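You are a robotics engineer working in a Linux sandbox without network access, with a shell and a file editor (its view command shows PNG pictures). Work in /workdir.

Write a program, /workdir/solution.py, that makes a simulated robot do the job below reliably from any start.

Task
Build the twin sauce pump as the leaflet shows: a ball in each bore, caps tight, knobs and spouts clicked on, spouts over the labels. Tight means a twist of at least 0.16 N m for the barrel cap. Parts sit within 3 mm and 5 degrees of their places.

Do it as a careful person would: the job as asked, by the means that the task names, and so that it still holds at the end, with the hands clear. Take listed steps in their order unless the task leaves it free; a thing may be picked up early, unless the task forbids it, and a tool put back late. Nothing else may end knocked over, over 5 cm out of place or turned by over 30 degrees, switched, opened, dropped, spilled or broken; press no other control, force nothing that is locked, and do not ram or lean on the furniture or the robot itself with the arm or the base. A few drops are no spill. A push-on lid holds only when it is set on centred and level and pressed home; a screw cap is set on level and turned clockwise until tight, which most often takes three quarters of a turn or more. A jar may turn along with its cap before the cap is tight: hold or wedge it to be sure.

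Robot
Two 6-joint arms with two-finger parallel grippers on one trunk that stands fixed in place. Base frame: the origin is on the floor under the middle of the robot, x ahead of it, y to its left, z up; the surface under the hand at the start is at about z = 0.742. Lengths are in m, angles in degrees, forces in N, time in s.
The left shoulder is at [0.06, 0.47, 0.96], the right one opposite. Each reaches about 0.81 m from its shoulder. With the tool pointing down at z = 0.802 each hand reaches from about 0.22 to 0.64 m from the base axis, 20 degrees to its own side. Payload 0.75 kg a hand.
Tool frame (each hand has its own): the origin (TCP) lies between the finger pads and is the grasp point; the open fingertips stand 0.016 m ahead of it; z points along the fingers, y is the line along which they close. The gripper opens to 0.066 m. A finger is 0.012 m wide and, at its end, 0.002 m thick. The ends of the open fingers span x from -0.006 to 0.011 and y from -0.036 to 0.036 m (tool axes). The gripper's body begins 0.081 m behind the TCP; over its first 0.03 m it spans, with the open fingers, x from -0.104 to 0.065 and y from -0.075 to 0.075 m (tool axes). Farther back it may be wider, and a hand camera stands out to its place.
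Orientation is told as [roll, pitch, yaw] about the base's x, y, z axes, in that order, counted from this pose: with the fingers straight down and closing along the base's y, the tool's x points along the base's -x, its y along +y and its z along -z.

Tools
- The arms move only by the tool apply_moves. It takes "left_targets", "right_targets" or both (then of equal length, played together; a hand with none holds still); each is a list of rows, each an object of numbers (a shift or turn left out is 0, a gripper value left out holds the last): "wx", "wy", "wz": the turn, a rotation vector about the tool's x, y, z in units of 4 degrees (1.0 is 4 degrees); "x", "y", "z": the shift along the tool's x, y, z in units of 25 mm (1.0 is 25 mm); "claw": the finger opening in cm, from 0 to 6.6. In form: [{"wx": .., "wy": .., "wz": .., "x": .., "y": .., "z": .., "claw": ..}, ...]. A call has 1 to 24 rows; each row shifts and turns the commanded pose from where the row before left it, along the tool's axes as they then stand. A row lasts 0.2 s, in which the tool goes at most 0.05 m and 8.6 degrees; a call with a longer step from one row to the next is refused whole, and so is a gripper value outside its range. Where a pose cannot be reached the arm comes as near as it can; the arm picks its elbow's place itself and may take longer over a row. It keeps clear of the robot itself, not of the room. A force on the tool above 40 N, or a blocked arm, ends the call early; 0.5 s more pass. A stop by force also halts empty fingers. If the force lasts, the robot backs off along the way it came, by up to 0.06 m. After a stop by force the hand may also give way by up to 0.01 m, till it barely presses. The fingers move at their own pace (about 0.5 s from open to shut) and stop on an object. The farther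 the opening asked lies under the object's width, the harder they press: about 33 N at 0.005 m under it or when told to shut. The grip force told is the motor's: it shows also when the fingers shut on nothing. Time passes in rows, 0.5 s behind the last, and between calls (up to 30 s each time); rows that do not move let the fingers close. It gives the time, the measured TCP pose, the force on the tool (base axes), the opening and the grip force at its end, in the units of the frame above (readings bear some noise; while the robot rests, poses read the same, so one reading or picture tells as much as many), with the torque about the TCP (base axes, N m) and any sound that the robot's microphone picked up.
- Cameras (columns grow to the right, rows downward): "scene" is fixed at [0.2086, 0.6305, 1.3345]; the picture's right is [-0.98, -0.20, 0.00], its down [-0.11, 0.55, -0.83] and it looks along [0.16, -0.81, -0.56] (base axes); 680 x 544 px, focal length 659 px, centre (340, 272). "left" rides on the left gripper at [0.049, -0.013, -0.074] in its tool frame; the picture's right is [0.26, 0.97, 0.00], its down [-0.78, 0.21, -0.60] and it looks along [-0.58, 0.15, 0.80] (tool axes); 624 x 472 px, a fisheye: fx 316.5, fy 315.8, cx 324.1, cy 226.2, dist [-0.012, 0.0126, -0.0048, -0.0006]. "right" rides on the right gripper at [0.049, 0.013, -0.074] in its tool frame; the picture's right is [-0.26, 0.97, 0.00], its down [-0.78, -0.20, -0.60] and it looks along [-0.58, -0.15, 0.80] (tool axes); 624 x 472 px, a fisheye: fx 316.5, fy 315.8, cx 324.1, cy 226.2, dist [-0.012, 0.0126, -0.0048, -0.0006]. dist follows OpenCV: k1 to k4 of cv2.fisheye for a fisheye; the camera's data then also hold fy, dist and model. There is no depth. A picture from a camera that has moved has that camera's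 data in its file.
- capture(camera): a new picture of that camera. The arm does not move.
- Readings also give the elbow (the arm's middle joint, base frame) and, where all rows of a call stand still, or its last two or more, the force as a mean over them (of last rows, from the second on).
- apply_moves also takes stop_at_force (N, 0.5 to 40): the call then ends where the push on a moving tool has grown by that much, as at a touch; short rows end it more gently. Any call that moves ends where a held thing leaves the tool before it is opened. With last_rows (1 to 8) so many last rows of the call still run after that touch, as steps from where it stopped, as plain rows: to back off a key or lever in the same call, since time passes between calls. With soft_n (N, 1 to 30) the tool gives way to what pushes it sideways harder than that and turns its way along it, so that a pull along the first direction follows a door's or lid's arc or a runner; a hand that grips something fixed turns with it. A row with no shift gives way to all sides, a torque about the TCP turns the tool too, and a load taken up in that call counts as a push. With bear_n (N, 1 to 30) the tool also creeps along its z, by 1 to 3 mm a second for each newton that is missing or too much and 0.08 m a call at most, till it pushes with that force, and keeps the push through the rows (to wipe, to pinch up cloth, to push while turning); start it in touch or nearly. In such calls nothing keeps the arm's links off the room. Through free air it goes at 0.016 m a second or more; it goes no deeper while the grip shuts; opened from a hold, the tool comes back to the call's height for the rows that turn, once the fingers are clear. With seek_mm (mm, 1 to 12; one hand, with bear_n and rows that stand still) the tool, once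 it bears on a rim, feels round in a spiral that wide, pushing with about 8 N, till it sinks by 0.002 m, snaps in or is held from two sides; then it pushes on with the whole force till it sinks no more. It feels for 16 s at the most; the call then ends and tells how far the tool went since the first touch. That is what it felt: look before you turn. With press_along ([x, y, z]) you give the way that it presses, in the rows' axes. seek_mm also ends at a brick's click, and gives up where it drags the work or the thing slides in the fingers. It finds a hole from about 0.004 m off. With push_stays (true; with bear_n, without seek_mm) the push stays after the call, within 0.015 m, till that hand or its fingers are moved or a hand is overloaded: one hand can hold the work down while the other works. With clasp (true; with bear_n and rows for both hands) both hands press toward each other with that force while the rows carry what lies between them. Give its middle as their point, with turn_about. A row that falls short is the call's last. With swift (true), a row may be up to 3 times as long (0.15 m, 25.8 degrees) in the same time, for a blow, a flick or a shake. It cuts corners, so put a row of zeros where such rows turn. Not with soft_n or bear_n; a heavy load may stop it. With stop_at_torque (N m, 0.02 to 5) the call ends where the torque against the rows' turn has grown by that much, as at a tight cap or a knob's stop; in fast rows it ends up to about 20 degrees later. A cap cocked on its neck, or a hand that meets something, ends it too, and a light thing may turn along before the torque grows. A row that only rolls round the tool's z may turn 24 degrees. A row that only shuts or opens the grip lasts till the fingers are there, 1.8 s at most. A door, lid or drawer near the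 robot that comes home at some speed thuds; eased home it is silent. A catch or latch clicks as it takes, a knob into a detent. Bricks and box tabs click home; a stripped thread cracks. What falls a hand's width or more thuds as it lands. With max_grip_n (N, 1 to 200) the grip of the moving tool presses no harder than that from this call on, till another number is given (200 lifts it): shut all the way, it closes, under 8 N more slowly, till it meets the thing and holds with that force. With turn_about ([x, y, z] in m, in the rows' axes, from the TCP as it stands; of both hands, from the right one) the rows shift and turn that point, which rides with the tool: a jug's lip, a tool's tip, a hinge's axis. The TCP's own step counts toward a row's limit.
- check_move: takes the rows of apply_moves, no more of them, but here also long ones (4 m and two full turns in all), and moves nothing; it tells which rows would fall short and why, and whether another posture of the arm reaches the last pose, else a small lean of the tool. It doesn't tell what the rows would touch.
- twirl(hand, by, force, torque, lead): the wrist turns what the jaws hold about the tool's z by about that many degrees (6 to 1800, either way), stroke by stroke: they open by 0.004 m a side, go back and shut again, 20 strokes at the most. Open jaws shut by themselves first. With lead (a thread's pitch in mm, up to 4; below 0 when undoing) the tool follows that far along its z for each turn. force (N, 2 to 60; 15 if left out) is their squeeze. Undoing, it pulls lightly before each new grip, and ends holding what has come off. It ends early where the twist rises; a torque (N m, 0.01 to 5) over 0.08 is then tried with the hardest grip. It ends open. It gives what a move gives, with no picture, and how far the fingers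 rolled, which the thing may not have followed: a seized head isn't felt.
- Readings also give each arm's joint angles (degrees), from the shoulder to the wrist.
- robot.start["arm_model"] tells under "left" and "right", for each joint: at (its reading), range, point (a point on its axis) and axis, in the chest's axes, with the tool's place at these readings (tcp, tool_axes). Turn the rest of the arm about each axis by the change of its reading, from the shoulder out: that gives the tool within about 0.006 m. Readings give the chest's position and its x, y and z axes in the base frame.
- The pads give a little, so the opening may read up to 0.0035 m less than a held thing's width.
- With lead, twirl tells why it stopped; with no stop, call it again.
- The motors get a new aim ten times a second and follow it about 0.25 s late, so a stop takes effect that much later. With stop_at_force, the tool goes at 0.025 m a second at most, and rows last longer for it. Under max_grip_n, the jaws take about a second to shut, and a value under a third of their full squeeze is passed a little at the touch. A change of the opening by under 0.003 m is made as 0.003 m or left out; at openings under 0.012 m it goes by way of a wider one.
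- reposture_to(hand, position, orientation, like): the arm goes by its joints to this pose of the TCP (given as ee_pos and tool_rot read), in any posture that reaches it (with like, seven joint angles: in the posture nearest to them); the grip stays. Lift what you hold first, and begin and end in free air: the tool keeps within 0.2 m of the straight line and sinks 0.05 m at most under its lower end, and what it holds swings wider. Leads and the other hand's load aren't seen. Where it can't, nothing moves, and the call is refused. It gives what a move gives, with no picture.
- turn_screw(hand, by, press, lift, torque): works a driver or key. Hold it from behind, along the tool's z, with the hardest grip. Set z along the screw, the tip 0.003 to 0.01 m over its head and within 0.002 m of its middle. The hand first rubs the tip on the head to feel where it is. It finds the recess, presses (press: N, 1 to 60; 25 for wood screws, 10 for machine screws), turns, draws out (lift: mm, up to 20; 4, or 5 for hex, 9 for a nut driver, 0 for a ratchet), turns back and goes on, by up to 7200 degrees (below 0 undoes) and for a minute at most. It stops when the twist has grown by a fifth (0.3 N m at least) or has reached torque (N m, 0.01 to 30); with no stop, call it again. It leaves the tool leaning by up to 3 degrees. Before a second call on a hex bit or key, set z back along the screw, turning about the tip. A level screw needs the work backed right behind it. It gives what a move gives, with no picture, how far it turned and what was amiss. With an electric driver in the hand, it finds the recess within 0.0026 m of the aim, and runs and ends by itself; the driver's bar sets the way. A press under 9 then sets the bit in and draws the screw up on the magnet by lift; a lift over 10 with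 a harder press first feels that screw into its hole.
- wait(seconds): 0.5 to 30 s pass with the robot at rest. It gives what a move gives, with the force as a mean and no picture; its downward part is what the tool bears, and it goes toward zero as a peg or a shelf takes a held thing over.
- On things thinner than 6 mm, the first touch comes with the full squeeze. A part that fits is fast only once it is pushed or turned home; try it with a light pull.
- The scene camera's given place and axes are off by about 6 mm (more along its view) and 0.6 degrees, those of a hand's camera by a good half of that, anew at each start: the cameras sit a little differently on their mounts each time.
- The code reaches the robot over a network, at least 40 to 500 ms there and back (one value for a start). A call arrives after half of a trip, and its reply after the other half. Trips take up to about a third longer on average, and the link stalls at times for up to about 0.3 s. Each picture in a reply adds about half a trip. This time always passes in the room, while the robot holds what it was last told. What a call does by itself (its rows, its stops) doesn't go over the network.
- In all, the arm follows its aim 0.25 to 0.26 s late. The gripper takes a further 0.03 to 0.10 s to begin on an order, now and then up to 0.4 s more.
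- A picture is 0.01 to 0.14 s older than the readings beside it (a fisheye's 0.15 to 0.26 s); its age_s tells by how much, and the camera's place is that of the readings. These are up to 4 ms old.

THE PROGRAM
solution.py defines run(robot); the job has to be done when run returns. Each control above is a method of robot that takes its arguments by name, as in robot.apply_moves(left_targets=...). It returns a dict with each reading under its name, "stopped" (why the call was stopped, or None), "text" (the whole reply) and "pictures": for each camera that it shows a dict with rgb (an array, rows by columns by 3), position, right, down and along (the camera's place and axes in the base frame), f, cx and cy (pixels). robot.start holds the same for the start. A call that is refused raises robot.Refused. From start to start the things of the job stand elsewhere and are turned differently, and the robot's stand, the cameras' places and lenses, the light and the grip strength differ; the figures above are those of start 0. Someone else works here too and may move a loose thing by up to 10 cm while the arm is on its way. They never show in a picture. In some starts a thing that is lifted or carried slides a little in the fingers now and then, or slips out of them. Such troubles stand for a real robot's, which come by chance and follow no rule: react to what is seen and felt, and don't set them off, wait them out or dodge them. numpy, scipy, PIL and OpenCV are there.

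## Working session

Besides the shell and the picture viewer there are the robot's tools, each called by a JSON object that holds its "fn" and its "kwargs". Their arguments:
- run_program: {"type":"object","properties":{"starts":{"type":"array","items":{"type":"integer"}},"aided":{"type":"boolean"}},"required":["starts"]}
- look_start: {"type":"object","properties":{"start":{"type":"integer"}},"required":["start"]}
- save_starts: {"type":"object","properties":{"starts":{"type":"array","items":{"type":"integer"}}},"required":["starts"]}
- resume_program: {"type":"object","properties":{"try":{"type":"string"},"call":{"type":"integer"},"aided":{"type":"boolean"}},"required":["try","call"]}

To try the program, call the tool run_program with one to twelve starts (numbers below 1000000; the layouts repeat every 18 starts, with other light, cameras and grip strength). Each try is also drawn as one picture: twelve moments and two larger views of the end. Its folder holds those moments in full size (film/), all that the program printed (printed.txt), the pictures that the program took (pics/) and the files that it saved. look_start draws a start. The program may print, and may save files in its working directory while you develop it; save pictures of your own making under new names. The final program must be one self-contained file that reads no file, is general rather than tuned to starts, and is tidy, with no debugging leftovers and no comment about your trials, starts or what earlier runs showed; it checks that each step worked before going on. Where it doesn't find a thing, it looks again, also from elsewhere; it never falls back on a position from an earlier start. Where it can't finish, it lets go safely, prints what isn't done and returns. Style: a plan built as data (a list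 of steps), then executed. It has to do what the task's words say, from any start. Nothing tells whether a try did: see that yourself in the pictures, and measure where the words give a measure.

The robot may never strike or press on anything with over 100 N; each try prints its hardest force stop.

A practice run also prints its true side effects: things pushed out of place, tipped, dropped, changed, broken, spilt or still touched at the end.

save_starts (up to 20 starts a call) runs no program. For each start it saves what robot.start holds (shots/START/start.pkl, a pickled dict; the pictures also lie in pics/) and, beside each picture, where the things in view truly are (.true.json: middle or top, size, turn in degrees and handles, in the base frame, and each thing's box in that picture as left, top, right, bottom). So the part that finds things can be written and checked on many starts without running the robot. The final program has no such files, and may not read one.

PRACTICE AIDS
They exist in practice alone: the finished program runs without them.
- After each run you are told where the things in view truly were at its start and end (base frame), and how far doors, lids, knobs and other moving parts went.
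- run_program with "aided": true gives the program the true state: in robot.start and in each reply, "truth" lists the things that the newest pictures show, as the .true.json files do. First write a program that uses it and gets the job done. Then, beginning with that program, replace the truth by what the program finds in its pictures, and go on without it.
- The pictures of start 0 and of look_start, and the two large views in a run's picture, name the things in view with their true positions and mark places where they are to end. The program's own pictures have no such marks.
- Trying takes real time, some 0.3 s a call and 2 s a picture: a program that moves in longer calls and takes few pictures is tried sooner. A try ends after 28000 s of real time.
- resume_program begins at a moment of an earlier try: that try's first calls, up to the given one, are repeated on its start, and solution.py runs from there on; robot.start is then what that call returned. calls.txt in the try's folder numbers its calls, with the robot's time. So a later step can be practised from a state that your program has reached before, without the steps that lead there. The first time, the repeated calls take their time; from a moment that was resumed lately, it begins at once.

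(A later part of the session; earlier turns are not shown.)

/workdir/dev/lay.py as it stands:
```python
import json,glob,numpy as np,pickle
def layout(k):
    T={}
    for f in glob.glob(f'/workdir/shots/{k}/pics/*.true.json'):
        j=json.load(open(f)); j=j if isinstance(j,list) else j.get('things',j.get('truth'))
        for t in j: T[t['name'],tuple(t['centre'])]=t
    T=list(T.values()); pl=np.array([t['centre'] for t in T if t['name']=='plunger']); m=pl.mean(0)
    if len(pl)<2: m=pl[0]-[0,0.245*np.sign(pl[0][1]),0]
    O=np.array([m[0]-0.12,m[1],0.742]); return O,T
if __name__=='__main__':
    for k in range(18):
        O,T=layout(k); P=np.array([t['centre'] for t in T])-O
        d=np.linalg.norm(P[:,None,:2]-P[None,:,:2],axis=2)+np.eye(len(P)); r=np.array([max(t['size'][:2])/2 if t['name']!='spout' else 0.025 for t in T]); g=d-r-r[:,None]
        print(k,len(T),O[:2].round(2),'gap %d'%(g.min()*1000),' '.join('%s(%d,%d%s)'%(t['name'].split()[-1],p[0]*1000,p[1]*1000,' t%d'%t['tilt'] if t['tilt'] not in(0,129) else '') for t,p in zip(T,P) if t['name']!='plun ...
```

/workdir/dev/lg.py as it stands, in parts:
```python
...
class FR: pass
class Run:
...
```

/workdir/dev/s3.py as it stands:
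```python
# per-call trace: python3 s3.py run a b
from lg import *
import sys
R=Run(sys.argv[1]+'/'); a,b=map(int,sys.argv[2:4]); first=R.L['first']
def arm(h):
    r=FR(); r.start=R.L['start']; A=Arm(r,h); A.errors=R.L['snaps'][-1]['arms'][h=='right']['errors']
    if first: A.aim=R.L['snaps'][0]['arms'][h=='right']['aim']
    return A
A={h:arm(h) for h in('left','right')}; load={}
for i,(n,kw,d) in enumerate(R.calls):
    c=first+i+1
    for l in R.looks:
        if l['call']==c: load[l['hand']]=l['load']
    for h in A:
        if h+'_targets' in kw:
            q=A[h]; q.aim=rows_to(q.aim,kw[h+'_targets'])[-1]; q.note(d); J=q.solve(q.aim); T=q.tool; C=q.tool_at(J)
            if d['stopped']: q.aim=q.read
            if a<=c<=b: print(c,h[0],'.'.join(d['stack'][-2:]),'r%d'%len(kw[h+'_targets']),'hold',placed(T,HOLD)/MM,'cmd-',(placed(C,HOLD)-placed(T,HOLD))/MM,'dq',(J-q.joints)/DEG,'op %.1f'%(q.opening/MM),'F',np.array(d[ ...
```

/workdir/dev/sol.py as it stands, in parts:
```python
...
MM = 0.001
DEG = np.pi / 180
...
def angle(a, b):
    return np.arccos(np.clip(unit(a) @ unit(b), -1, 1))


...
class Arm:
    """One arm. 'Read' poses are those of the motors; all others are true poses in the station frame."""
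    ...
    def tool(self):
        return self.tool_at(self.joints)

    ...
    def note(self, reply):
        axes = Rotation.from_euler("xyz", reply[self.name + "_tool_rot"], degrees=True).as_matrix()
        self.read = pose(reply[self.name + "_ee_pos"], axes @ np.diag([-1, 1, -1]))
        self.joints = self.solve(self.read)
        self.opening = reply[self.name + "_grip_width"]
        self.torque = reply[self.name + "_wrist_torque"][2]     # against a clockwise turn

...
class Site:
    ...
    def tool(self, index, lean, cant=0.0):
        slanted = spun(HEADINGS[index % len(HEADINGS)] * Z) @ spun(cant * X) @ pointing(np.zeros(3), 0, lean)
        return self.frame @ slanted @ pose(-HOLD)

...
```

```bash
cd /workdir/dev && python3 s3.py 032_start17 228 345 | cut -c1-170 | grep -v "approach\|let_go\|peer\|rise\|top.go\|top.jaws" | head -70; python3 s2.py 032_start17 5 | cut -c1-330 | sed 's/m0\.[0-9/.]* /m /' | head -26
```

```text
228 l grasp.lower r3 hold [-95.6 231.3  23.7] cmd- [-1.2  4.5 -5.8] dq [ 0.3  0.9  0.   0.4  0.2 -0.1] op 43.9 F [ 2 -1  3]   
229 l grasp.lower r2 hold [-95.6 231.6  16.2] cmd- [-1.5  4.6 -5.6] dq [0.3 0.8 0.  0.2 0.2 0.2] op 43.9 F [ 1 -1  4]   
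230 l grasp.lower r2 hold [-95.7 231.8  13.2] cmd- [-1.5  4.4 -5.9] dq [ 0.3  0.9 -0.1  0.2  0.4  0.1] op 43.9 F [ 2 -1  4]   
231 l shut.jaws r4 hold [-96.4 232.4  12.6] cmd- [-0.9  3.8 -5.3] dq [ 0.3  0.8 -0.1  0.3  0.2  0. ] op 30.6 F [-3  3  4]   
233 l hover.go r15 hold [-21.6  57.6  81.1] cmd- [ 0.4 -3.1 -2.6] dq [-0.1  0.7 -0.8 -0.2  0.   0.3] op 30.6 F [-8  9  1]   
241 l slide_on.lower r2 hold [-21.2  50.6  60.2] cmd- [-1.1  0.7 -5. ] dq [ 0.1  0.6 -0.1 -0.3  0.1  0.5] op 30.6 F [-3  3  2]   
242 l slide_on.lower r2 hold [-21.4  50.6  58.3] cmd- [-0.9  0.4 -5.6] dq [ 0.1  0.6  0.  -0.3 -0.2  0.4] op 30.6 F [-3  3  3]   
243 l slide_on.lower r2 hold [-21.3  50.5  54.1] cmd- [-0.9  0.6 -6.3] dq [ 0.1  0.6  0.1 -0.4 -0.4  0.5] op 30.6 F [0 0 5]   
244 l slide_on.lower r2 hold [-21.2  50.8  52.5] cmd- [-1.   0.3 -6.4] dq [ 0.1  0.6  0.1 -0.4 -0.4  0.5] op 30.6 F [1 0 4]   
246 l press.bear r5 hold [-21.3  50.6  51.7] cmd- [ -7.3   6.6 -16.8] dq [-0.   1.4  0.6 -0.3  0.5  0.2] op 30.6 F [ 6 -7 11]   
247 l press.bear r5 hold [-21.3  50.6  51.7] cmd- [-10.5   9.3 -23.9] dq [ 0.   1.9  1.  -0.6  0.5  0.5] op 30.6 F [ 0  1 16]   
248 l press.bear r5 hold [-21.4  50.9  51.8] cmd- [-13.7  11.8 -30.1] dq [-0.1  2.4  1.4 -0.5  0.6  0.2] op 30.6 F [ 4 -4 19]   
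249 l press.bear r5 hold [-21.4  51.1  51.8] cmd- [-17.1  14.5 -36.2] dq [-0.2  2.9  1.6 -0.4  0.8  0.2] op 30.6 F [ 4 -3 22]   
250 l press.bear r5 hold [-21.3  50.3  51.6] cmd- [ 1.7 -1.5  3.9] dq [ 0.  -0.3 -0.2 -0.  -0.   0.2] op 30.6 F [ 4 -5  0]   
251 l release.jaws r4 hold [-21.3  50.4  51.6] cmd- [ 1.7 -1.6  3.9] dq [ 0.  -0.3 -0.3 -0.  -0.   0.2] op 41.6 F [ 3 -4  0]   
262 l press_on_top.lower r2 hold [-21.1  49.6  67.1] cmd- [ 0.1  1.9 -8.1] dq [ 0.2  0.7  0.2 -0.2 -0.5  0.2] op 19.6 F [ 1 -1  6]   
263 l press_on_top.lower r2 hold [-21.   49.4  66.9] cmd- [ -0.    2.1 -11.9] dq [ 0.3  1.1  0.3 -0.3 -0.9  0.1] op 19.8 F [-4  4 10]   
264 l press_on_top.lower r2 hold [-20.6  48.9  66.7] cmd- [ -0.4   2.7 -15.7] dq [ 0.3  1.4  0.5 -0.3 -1.2 -0.1] op 20.5 F [-6  6 15]   
265 l press_on_top.lower r2 hold [-20.7  48.   67.3] cmd- [ 3.6 -1.7  8.2] dq [ 0.3 -0.7 -0.2 -0.2 -0.3  0.4] op 19.6 F [ 0  1 -3]   
266 l press.bear r5 hold [-22.4  49.2  66.1] cmd- [ -9.5   8.4 -23.1] dq [ 0.1  1.9  0.9 -0.7  0.6  0. ] op 19.6 F [ 7 -8 14]   
267 l press.bear r5 hold [-22.2  49.5  66.2] cmd- [-14.3  10.6 -32.2] dq [-0.2  2.6  1.3 -0.7  0.6 -0.4] op 19.6 F [ 3  0 20]   
268 l press.bear r5 hold [-22.3  49.5  66.3] cmd- [-18.   12.5 -38.3] dq [-0.2  3.2  1.5 -1.2  0.9 -0.2] op 19.6 F [ 6 -4 24]   
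269 l press.bear r5 hold [-22.2  49.8  66.5] cmd- [-20.9  13.7 -42.9] dq [-0.3  3.5  1.7 -1.3  0.9 -0.2] op 19.6 F [-1  4 26]   
270 l press.bear r5 hold [-22.1  49.9  66.5] cmd- [-23.9  15.1 -47.4] dq [-0.5  3.9  2.  -1.2  0.9 -0.3] op 19.4 F [ 6 -4 30]   
271 l press.bear r5 hold [-22.1  49.2  66.8] cmd- [3.4 0.1 3.4] dq [ 0.2 -0.2 -0.2  0.2 -0.1  0.3] op 19.8 F [-3  3 -2]   
285 l press_on_top.lower r2 hold [-21.7  49.7  67.1] cmd- [ 0.7  1.6 -7.1] dq [ 0.1  0.8 -0.1  0.1 -0.2  0. ] op 19.6 F [-1  0  4]   
286 l press_on_top.lower r2 hold [-20.8  49.   66.7] cmd- [ -0.2   2.4 -10.7] dq [ 0.1  1.   0.2  0.1 -0.5 -0. ] op 19.9 F [ 0  1 10]   
287 l press_on_top.lower r2 hold [-20.6  48.7  66.6] cmd- [ -0.3   2.7 -14.6] dq [ 0.2  1.4  0.3 -0.1 -0.9  0.1] op 20.3 F [-3  2 13]   
288 l press_on_top.lower r2 hold [-20.1  47.1  68. ] cmd- [ 3.1 -1.   8.2] dq [ 0.2 -0.7 -0.2 -0.2  0.1  0.3] op 19.6 F [  8 -11  -3]   
289 l press.bear r5 hold [-23.   49.1  66.4] cmd- [ -8.7   8.6 -23.5] dq [ 0.1  2.   0.8 -0.7  0.5  0.1] op 19.6 F [ 1 -1 14]   
290 l press.bear r5 hold [-22.9  49.4  66.5] cmd- [-13.4  10.9 -33.1] dq [ 0.1  2.8  1.1 -1.3  0.6  0.1] op 19.6 F [ 10 -10  23]   
291 l press.bear r5 hold [-22.6  49.6  66.6] cmd- [-17.4  12.8 -39.3] dq [-0.1  3.3  1.4 -1.1  0.8 -0.3] op 19.6 F [ 11 -10  27]   
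292 l press.bear r5 hold [-22.5  49.8  66.7] cmd- [-20.2  14.3 -43.8] dq [-0.3  3.7  1.7 -0.9  0.8 -0.6] op 19.4 F [ 0  1 24]   
293 l press.bear r5 hold [-22.5  50.   66.8] cmd- [-23.1  15.7 -48.3] dq [-0.3  4.   1.9 -1.3  0.9 -0.4] op 19.4 F [ 5 -2 29]   
294 l press.bear r5 hold [-21.7  49.1  67. ] cmd- [ 3.1 -0.   2.4] dq [ 0.3 -0.  -0.4 -0.3  0.1  0.4] op 19.6 F [ 6 -8 -1]   
308 l press_on_top.lower r2 hold [-21.3  49.7  66.8] cmd- [-1.1  1.4 -7. ] dq [ 0.   0.7  0.  -0.  -0.1  0.1] op 19.6 F [ 0 -1  5]   
309 l press_on_top.lower r2 hold [-21.   49.4  66.6] cmd- [ -1.3   1.8 -10.9] dq [ 0.   1.1  0.1  0.  -0.4  0. ] op 19.6 F [-3  4  9]   
310 l press_on_top.lower r2 hold [-20.9  49.2  66.5] cmd- [ -1.4   2.1 -14.8] dq [ 0.1  1.4  0.3 -0.  -0.8 -0.1] op 20.1 F [-3  4 14]   
311 l press_on_top.lower r2 hold [-19.8  47.8  70.8] cmd- [ 1.5 -1.8  5.6] dq [ 0.1 -0.8  0.4 -0.2 -0.7  0.2] op 19.6 F [-3  4 -3]   
312 l press.bear r5 hold [-25.   50.5  66. ] cmd- [ -7.8   7.3 -21.3] dq [ 0.1  1.8  0.8 -0.7  0.3  0.2] op 19.6 F [ 7 -7 13]   
313 l press.bear r5 hold [-24.8  50.6  66.1] cmd- [-12.6  10.  -34. ] dq [-0.   2.8  1.4 -0.9 -0.2 -0. ] op 19.6 F [-5  7 21]   
314 l press.bear r5 hold [-24.5  50.9  66.1] cmd- [-16.5  12.  -40. ] dq [-0.2  3.3  1.7 -0.8  0.1 -0.3] op 19.6 F [ 6 -6 28]   
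315 l press.bear r5 hold [-24.5  51.1  66. ] cmd- [-19.3  13.4 -44.5] dq [-0.2  3.6  1.9 -1.1  0.1 -0.4] op 19.6 F [-1  4 30]   
316 l press.bear r5 hold [-24.3  51.2  66. ] cmd- [-22.3  15.  -49. ] dq [-0.4  4.1  2.1 -1.   0.3 -0.6] op 19.6 F [ 9 -8 36]   
317 l press.bear r5 hold [-21.   49.8  67.5] cmd- [ 1.1 -0.9  0.2] dq [-0.  -0.1  0.1  0.2 -0.5 -0.1] op 19.6 F [-6  6  0]   
333 l press_on_top.lower r2 hold [-20.9  50.4  66.8] cmd- [-1.4  1.8 -8.6] dq [ 0.1  0.6  0.5 -0.3 -0.7  0.1] op 19.6 F [-5  5  6]   
334 l press_on_top.lower r2 hold [-20.6  49.7  66.9] cmd- [ -1.7   2.5 -12.7] dq [ 0.1  1.   0.5 -0.3 -0.8  0.1] op 19.8 F [ 0 -1 11]   
335 l press_on_top.lower r2 hold [-20.7  49.3  67.1] cmd- [ 2.4 -2.3  8.6] dq [ 0.1 -0.8 -0.2 -0.2 -0.1  0.2] op 19.6 F [ 4 -5 -4]   
336 l press.bear r5 hold [-22.1  49.9  65.8] cmd- [-11.8   8.2 -26.2] dq [-0.1  2.   1.3 -0.8  0.1  0. ] op 19.8 F [ 1  2 17]   
337 l press.bear r5 hold [-21.6  49.8  66. ] cmd- [-16.7  11.1 -35.4] dq [-0.3  2.7  1.7 -0.9  0.3 -0.3] op 19.4 F [-1  3 23] snap  
338 l press.bear r5 hold [-21.2  48.8  65.9] cmd- [0.4 0.1 0.4] dq [ 0.1 -0.2  0.4 -0.  -0.5 -0. ] op 19.6 F [ 1 -1  1]   
342 l aim_spout.jaws r4 hold [-20.6  48.9 117.3] cmd- [ 0.6 -2.4 11.7] dq [ 0.  -1.3  0.2 -0.3 -0.3  0.2] op 43.5 F [ 1 -1  1]   
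343 l aim_spout.go r6 hold [-22.2  50.  112.9] cmd- [ 2.5 -0.3  8.6] dq [ 0.2 -0.8 -0.1 -0.2 -0.   0.5] op 43.5 F [ 11 -14  -2]   
344 l grasp.jaws r4 hold [-22.2  50.1 113.2] cmd- [ 2.5 -0.3  8.3] dq [ 0.2 -0.8 -0.1 -0.1  0.   0.4] op 43.5 F [ 10 -14  -3]   
43 c184 l 5 take spout m n126 at [-143.4   93.4   24.6] tilt 129.6 yaw 122 d(1.5,1.0) err [-0.3  0.3  0.9] true tilt 129 turn -153.0
44 c199 l 5 hover spout m n120 at [-97.3 235.1  49.4] tilt 51.8 yaw 61 d(0.9,1.7) err [ 0.3  0.6 -1.6] true tilt 53 turn -19.0 | pump m0.00 n0 [0.3 0.2 0. ] y-0.0
45 c216 l 5 take spout m n120 at [-95.9 232.2   0.7] tilt 0.4 yaw 34 d(1.8,3.9) err [-0.2  1.1  0.5] true tilt 0 turn -57.0
46 c219 l 5 take spout m n120 at [-95.8 231.6   0.3] tilt 0.1 yaw 33 d(0.7,0.3) err [-0.1  0.6  0.2] true tilt 0 turn -57.0
47 c234 l 5 hover spout m n100 at [-21.6  57.8  68.4] tilt 1.4 yaw 1 d(0.5,0.4) err [-0.1  0.1 -0.7] true tilt 2 turn -89.0 | pump m0.91 n295 [-0.   0.1  0. ] y0.0
48 c245 l 5 slide_on spout m n100 at [-20.9  51.   39.3] tilt 0.9 yaw 0 d(0.6,0.3) err [ 0.5  0.6 -0.8] true tilt 1 turn -90.0 | pump m0.85 n271 [0.4 0.6 0.2] y0.0
49 c253 l 5 confirm pump m n346 [ 0.  -0.3 -0.1] y-0.0 | spout m0.82/0.80/0.82/0.58/0.58/0.57/0.58/0.55/0.60 n119 at [-20.7  49.8  38.5] tilt 0.4 yaw -1 d(1.6,6.5) err [ 0.8 -0.1 -1.6] true tilt 0 turn -91.0
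50 c273 l 5 confirm pump m n392 [ 0.1 -0.  -0.2] y-0.0 | spout m0.69/0.52/0.67/0.47/0.47/0.46/0.55/0.44/0.51 n122 at [-20.6  50.3  37.9] tilt 0.1 yaw -4 d(0.5,4.4) err [ 0.8  0.4 -2.2] true tilt 0 turn -94.0
51 c276 l 5 peer pump m n453 [-0.1  0.1 -0. ] y0.0
52 c277 l 5 confirm pump m n453 [-0.2  0.2 -0.2] y0.0 | spout m0.71/0.52/0.73/0.50/0.69/0.47/0.56/0.46/0.52 n123 at [-21.3  50.4  39.3] tilt 0.1 yaw -4 d(0.8,2.7) err [ 0.1  0.5 -0.9] true tilt 0 turn -94.0
53 c296 l 5 confirm pump m n418 [ 0.2  0.1 -0.2] y-0.0 | spout m0.60/0.57/0.81/0.60/0.81/0.57/0.53/0.54/0.50 n122 at [-20.3  50.2  38.1] tilt 0.1 yaw -8 d(0.6,0.8) err [ 1.2  0.1 -2. ] true tilt 0 turn -98.0
54 c299 l 5 peer pump m n454 [-0.3 -0.2 -0. ] y-0.1
55 c300 l 5 confirm pump m n451 [-0.4 -0.1 -0.1] y-0.1 | spout m0.74/0.62/0.74/0.61/0.74/0.56/0.68/0.51/0.61 n123 at [-21.1  49.8  38.9] tilt 0.2 yaw -8 d(1.2,7.6) err [ 0.5 -0.2 -1.2] true tilt 0 turn -98.0
56 c320 l 5 confirm pump m n419 [ 0.2  0.1 -0.4] y0.1 | spout m0.52/0.51/0.77/0.55/0.76/0.53/0.55/0.56/0.48 n121 at [-20.5  50.   38. ] tilt 0.4 yaw -9 d(0.5,2.2) err [ 0.9  0.4 -2.3] true tilt 0 turn -99.0
57 c323 l 5 peer pump m n458 [-0.2 -0.2  0. ] y0.0
58 c324 l 5 confirm pump m n454 [-0.2 -0.1 -0. ] y0.0 | spout m0.75/0.58/0.77/0.56/0.77/0.56/0.60/0.53/0.61 n123 at [-21.3  49.7  39.5] tilt 0.1 yaw -9 d(0.5,2.1) err [ 0.2  0.  -0.6] true tilt 0 turn -99.0
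59 c341 l 5 confirm pump m n401 [ 0.1 -0.   0.1] y-0.0 | spout m0.59/0.59/0.79/0.57/0.79/0.57/0.61/0.56/0.57 n121 at [-20.7  50.1  37.3] tilt 0.2 yaw -9 d(0.8,1.7) err [ 0.8  0.3 -1.9] true tilt 0 turn -98.0
60 c357 l 5 square spout m n109 at [-20.8  50.3  37.5] tilt 1.1 yaw -9 d(1.2,2.3) err [ 0.3  0.5 -1.9] true tilt 0 turn -98.0 | pump m0.88 n297 [0.1 0.2 0.1] y-0.1
61 c359 l 5 square spout m n107 at [-20.7  50.2  37.5] tilt 1.1 yaw -8 d(0.3,4.5) err [ 0.5  0.4 -1.9] true tilt 0 turn -98.0 | pump m0.81 n330 [0.3 0.1 0.1] y-0.0
62 c361 l 5 square spout m n101 at [-20.8  50.3  37.6] tilt 0.2 yaw -9 d(1.2,3.2) err [ 0.8  0.5 -1.5] true tilt 0 turn -98.0 | pump m0.86 n325 [0.3 0.1 0.2] y-0.0
63 c363 l 5 square spout m n102 at [-21.   50.4  37.9] tilt 0.9 yaw -9 d(0.5,1.3) err [ 0.7  0.4 -1.1] true tilt 0 turn -98.0 | pump m0.84 n262 [0.3 0.1 0.1] y-0.1
64 c366 l 5 confirm pump m n390 [ 0.1  0.  -0.1] y-0.1 | spout m0.49/0.47/0.71/0.47/0.72/0.47/0.51/0.45/0.53 n115 at [-20.7  50.1  36.8] tilt 0.2 yaw -9 d(1.2,4.8) err [ 0.9  0.5 -2.3] true tilt 0 turn -98.0
65 c382 l 5 square spout m n111 at [-20.8  49.9  37.7] tilt 3.4 yaw -8 d(4.3,15.7) err [-0.5  0.1 -2.3] true tilt 0 turn -98.0 | pump m0.85 n296 [ 0.  -0.1  0.2] y0.1
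66 c384 l 5 square spout m n107 at [-21.   50.   37.7] tilt 0.9 yaw -8 d(0.3,5.0) err [ 0.2  0.1 -1.7] true tilt 0 turn -98.0 | pump m0.84 n331 [ 0.1 -0.1  0.2] y0.1
67 c386 l 5 square spout m n100 at [-20.9  50.3  37.6] tilt 0.3 yaw -9 d(0.4,3.4) err [ 0.7  0.4 -1.5] true tilt 0 turn -98.0 | pump m0.86 n321 [ 0.4  0.2 -0. ] y-0.0
68 c388 l 5 square spout m n102 at [-20.9  50.3  37.7] tilt 0.9 yaw -9 d(0.3,1.2) err [ 0.7  0.4 -1.3] true tilt 0 turn -98.0 | pump m0.88 n266 [ 0.4  0.1 -0. ] y-0.0
```

```bash
cd /workdir/dev && cat > s12.py <<'EOF'
# clicks: forces and offsets
from lg import *
import sys,os
for n in sys.argv[1:]:
    if not os.path.exists('/workdir/runs/%s/log.pkl'%n): continue
    R=Run(n+'/'); O,_=lay.layout(int(n.split('start')[1])%18); out={}
    E=R.L['snaps'][-1]['arms']
    A={}
    for h in('left','right'):
        r=FR(); r.start=R.L['start']; A[h]=Arm(r,h); A[h].errors=E[h=='right']['errors']
    for i,(nm,kw,d) in enumerate(R.calls):
        s=d['stack']; k=s[0]
        if k not in(5,6,16,17): continue
        o=out.setdefault(k,[]); h='left' if 'left_targets' in kw else 'right'
        if nm=='capture':
            l=[l for l in R.looks if l['call']==R.L['first']+i+1][0]
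            if l['tag'] in('slide_on','square','confirm','check') and l['truth']:
                kind='spout' if k<10 else 'knob'; y=0.05 if k in(5,16) else -0.05
                T=lambda name: min([t for t in l['truth'] if t['name'].split()[-1]==name],key=lambda t:np.linalg.norm(np.array(t['centre'])-O-[0,y,0.1]),default=None)
                t=T(kind)
                if t and kind=='knob' and T('plunger'): o.append('[%s z%.0f]'%(((np.array(t['centre'])-T('plunger')['centre'])[:2]/MM).round().astype(int).tolist(),t['foot_top_z'][0]/MM-742))
                elif t: o.append('[t%d y%d z%.0f]'%(t['tilt'],t['yaw']+90,t['foot_top_z'][0]/MM-742))
        elif 'press' in s and s[-1]=='bear':
            A[h].note(d); F=np.array(d.get(h+'_mean force',d[h+'_ft_force']))
            if R.calls[i-1][2]['stack']!=s: o.append('%s%s l%.0f:'%('TOP' if 'press_on_top' in s else 'pin',h[0],angle(A[h].tool[:3,2],-Z)/DEG))
            if R.calls[i+1][2]['stack']==s: o.append('%.0f/%.0f'%(F[2],np.hypot(*F[:2]))+('!' if 'snap' in str(d.get('heard')) else ''))
        elif 'snap' in str(d.get('heard')): o.append('!'+s[-1])
    for k,o in out.items(): print(n[1:3]+n[9:].rjust(3),k,' '.join(o)[:int(os.environ.get('W',190))])
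EOF
python3 s12.py $(cd ../runs; ls -d 030* 031* 032*)
```

```text
30  0 5 [t0 y0 z40] pinr l8: 13/8 17/2 20/14! [t0 y0 z38]
30  0 6 [t1 y-1 z39] pinr l1: 11/4 16/8! [t0 y0 z38]
30  0 16 [[0, 0] z144] pinr l17: 11/2 17/6 22/16! [[0, 0] z143]
30  0 17 [[1, 0] z144] pinr l1: 9/7 14/9 22/10! [[0, 0] z143]
30 10 5 [t1 y0 z41] pinl l0: 11/3 17/1 21/11! [t0 y0 z38]
30 10 6 [t0 y0 z41] pinr l9: 11/9 16/7 18/8! [t0 y0 z38]
30 10 16 [[0, 1] z144] pinl l18: 13/4 19/11! [[0, 0] z143]
30 10 17 [[-1, 0] z144] pinr l17: 11/7 19/8! [[0, 0] z143]
30 11 5 [t1 y0 z40] pinl l1: 13/7 18/2 22/9! [t0 y0 z38]
30 11 6 [t1 y0 z40] pinr l9: 12/6 16/1 19/1 22/3! [t0 y-1 z38]
30 11 16 [[0, 1] z144] pinr l32: 11/3 16/10 19/10! [[0, 0] z143]
30 11 17 
30 17 5 [t0 y0 z40] pinl l0: 14/3 19/1 21/9! [t0 y0 z38]
30 17 6 [t1 y1 z40] pinr l10: 13/5 17/10 20/4! [t0 y0 z38]
30  2 5 [t1 y0 z40] pinl l1: 12/2 16/6! [t0 y0 z38]
30  2 6 [t0 y1 z40] pinl l0: 13/6 19/11! [t0 y1 z38]
30  2 16 [[-1, 99] z144] pinl l1: 12/1 19/7! [[-1, 100] z143]
30  2 17 [[0, -1] z144] pinl l9: 10/4 17/12! [[0, 0] z143]
30  3 5 [t1 y0 z39] pinl l1: 11/6 16/5! [t0 y0 z38]
30  3 6 [t0 y0 z40] pinr l1: 14/3 20/2 24/3! [t0 y0 z38]
30  3 16 [[0, 0] z144] pinr l17: 15/11 15/8 19/4! [[0, 0] z143]
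30  3 17 
30  5 5 [t4 y0 z39] pinl l3: 11/6 17/6 21/1! [t0 y0 z38]
30  5 6 [t1 y0 z40] pinl l18: 10/7 14/4 18/2 20/12! [t0 y-1 z38]
30  6 5 [t1 y0 z39] pinl l1: 13/7 14/2! [t0 y0 z38]
30  6 6 [t0 y0 z39] pinl l10: 13/10 16/4 17/1! [t0 y0 z38]
30  6 16 [[1, 0] z144] pinl l27: 13/8 15/4 19/12! [[0, 0] z143]
30  6 17 [[0, 0] z144] pinr l26: 13/4 15/2! [[0, 0] z143]
30  7 5 
31 13 5 [t3 y0 z39] pinl l1: 10/1 16/2 19/4! [t0 y0 z38]
31 13 6 [t0 y1 z39] pinr l10: 13/2 18/3 18/3! [t0 y0 z38]
31 13 16 [[1, 0] z144] pinl l0: 12/4 18/6 23/7! [[0, 0] z143]
31 13 17 [[1, 1] z144] pinr l18: 13/6 14/2! [[0, 0] z143]
31 14 5 [t0 y0 z40] pinl l0: 11/1 15/2! [t0 y0 z38]
31 14 6 [t0 y0 z40] pinr l10: 12/5 18/4 20/2! [t0 y0 z38]
31 14 16 [[0, -1] z144] pinl l1: 12/1 16/3 19/4! [[0, 0] z143]
31 14 17 [[0, 0] z144] pinl l17: 11/2 17/6 21/9! [[0, 0] z143]
31  4 5 [t1 y0 z40] pinl l17: 9/5 15/9 19/14 19/8 [t0 y-1 z39] TOPl l10: 13/2 19/2! [t0 y-2 z38]
31  4 6 [t1 y0 z40] pinr l1: 11/4 14/1 18/6! [t0 y0 z38]
31  4 16 [[0, 0] z144] pinl l17: 12/5 16/7 21/14! [[0, 0] z143]
31  4 17 [[0, -1] z144] pinr l0: 13/3 17/0 19/6! [[0, 0] z143]
32  1 5 [t2 y0 z39] pinl l6: 13/8 19/5 22/1! [t0 y0 z38]
32  1 6 [t0 y0 z40] pinr l0: 12/0 17/2 21/5 22/2 [t0 y-1 z39] TOPr l0: 15/4 20/4! [t0 y0 z38]
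32  1 16 [[-6, 100] z145] pinl l9: 12/7 16/4 24/9! [[-4, 100] z143]
32  1 17 [[1, 1] z144] pinr l10: 12/1 15/5 23/12! [[0, 0] z143]
32 12 5 [t0 y0 z40] pinl l0: 11/2 18/5 18/3! [t0 y0 z38]
32 12 6 [t1 y1 z39] pinr l25: 13/2 18/7 20/2! [t0 y0 z38]
32 12 16 [[0, 0] z144] pinl l1: 12/6 17/2! [[0, 0] z143]
32 12 17 [[0, 1] z144] pinr l48: 12/2 17/1 20/6! [[0, 0] z143]
32 15 5 [t0 y0 z41] pinl l4: 12/2 18/2 22/4! [t0 y0 z38]
32 15 6 [t1 y0 z41] pinl l1: 10/7 15/6! [t0 y0 z38]
32 15 16 [[0, 0] z144] pinl l0: 11/4 16/6 21/1! [[0, 0] z143]
32 15 17 [[0, -1] z144] pinl l10: 14/1 17/1 18/10! [[0, 0] z143]
32 17 5 [t1 y0 z39] pinl l10: 12/7 16/1 18/6 21/5 [t0 y-1 z39] TOPl l9: 14/11 21/3 24/6 26/2 31/7 [t0 y-4 z39] [t0 y-4 z39] TOPl l10: 15/5 22/10 25/14 25/2 30/4 [t0 y-8 z39] [t0 y-8 z39] TOPl l9: 12
32  5 5 [t0 y0 z40] pinl l1: 11/4 17/9 19/1 22/4! [t0 y0 z38]
32  5 6 [t0 y0 z39] pinl l17: 11/2 16/8 18/3 20/9! [t0 y0 z38]
32  5 16 [[0, 0] z144] pinl l18: 14/6 17/4 18/1! [[0, 0] z143]
32  5 17 [[2, 99] z143]
32  6 5 [t1 y0 z40] pinl l6: 6/4 14/7 18/4! [t0 y-1 z38]
32  6 6 [t4 y0 z39] pinl l10: 11/14 15/1 17/10 19/1! [t0 y-1 z38]
32  6 16 [[0, -1] z144] pinl l17: 13/3 20/9! [[0, 0] z143]
32  6 17 [[0, 0] z145] pinr l25: 13/0 17/7! [[0, 0] z143]
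32  7 5 [t0 y0 z41] pinr l9: 10/5 14/10! [t0 y0 z38]
32  7 6 [t0 y0 z40] pinr l1: 15/4 18/6! [t0 y0 z38]
32  7 16 [[0, 0] z144] pinr l17: 9/11 14/1! [[0, 0] z143]
32  7 17 [[-1, -1] z144] pinr l1: 10/10 16/6 22/9! [[0, 0] z143]
32  8 5 [t1 y0 z40] pinl l1: 10/2 14/7! [t0 y0 z38]
32  8 6 [t1 y0 z40] pinl l1: 11/10 14/1 20/9 24/11! [t0 y0 z38]
32  8 16 [[-1, 0] z144] pinl l0: 13/2 18/0! [[0, 0] z143]
32  8 17 [[0, -1] z144] pinl l33: 9/6 12/5 18/11 20/10 [[0, 0] z144] TOPl l17: 14/8 25/9 26/2 25/8 32/3 [[0, 0] z144] [[0, 0] z144] TOPl l16: 13/5 24/5 29/3 31/6 35/12 [[0, -1] z144] [[0, -1] z144] T
32  9 5 [t1 y0 z40] pinl l1: 12/3 17/2 18/4! [t0 y1 z38]
32  9 6 [t3 y0 z40] pinl l1: 13/0 20/0! [t0 y1 z38]
32  9 16 [[0, -1] z144] pinl l10: 14/3 19/9 21/5! [[0, 0] z143]
32  9 17 [[0, 0] z144] pinl l25: 11/1 14/1! [[0, 0] z143]
```

```bash
cd /workdir && ls . src dev | head -150 && wc -l src/*.py
```

```text
.:
build.py
dev
pics
runs
shots
solution.py
src
start0
tmp

dev:
D14.npy
D16.npy
E007.pkl
M.pkl
P.pkl
P0.pkl
S.pkl
SP.pkl
base.py
e1.py
e2.py
e3.py
e4.py
e5.py
e6.py
e7.py
e8.py
ed.py
fit0.py
hook.py
hook_old.py
lay.py
lg.py
pf.py
r34.sh
s1.py
s10.py
s11.py
s12.py
s2.py
s3.py
s4.py
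s5.py
s6.py
s7.py
s8.py
s9.py
sol.py
t1.py
t10.py
t11.py
t12.py
t13.py
t14.py
t15.py
t16.py
t17.py
t18.py
t19.py
t2.py
t20.py
t21.py
t22.py
t23.py
t24.py
t25.py
t26.py
t27.py
t2b.py
t3.py
t30.py
t31.py
t32.py
t33.py
t34.py
t35.py
t36.py
t37.py
t38.py
t39.py
t4.py
t40.py
t41.py
t42.py
t43.py
t44.py
t45.py
t5.py
t50.py
t51.py
t52.py
t53.py
t54.py
t55.py
t56.py
t57.py
t58.py
t59.py
t6.py
t60.py
t61.py
t62.py
t7.py
t8.py
t9.py
ut.py
v1.py
v2.py
v3.py
v4.py
x1.py
x2.py
x3.py
x4.py
x5.py
x6.py

src:
a_geometry.py
b_shapes.py
c_models.py
d_vision.py
d_z_search.py
e_arm.py
f_room.py
g_grips.py
h_station.py
i_builder.py
j_plan.py
   101 src/a_geometry.py
   111 src/b_shapes.py
    94 src/c_models.py
   231 src/d_vision.py
   104 src/d_z_search.py
   273 src/e_arm.py
    84 src/f_room.py
   222 src/g_grips.py
   286 src/h_station.py
   529 src/i_builder.py
    63 src/j_plan.py
  2098 total
```

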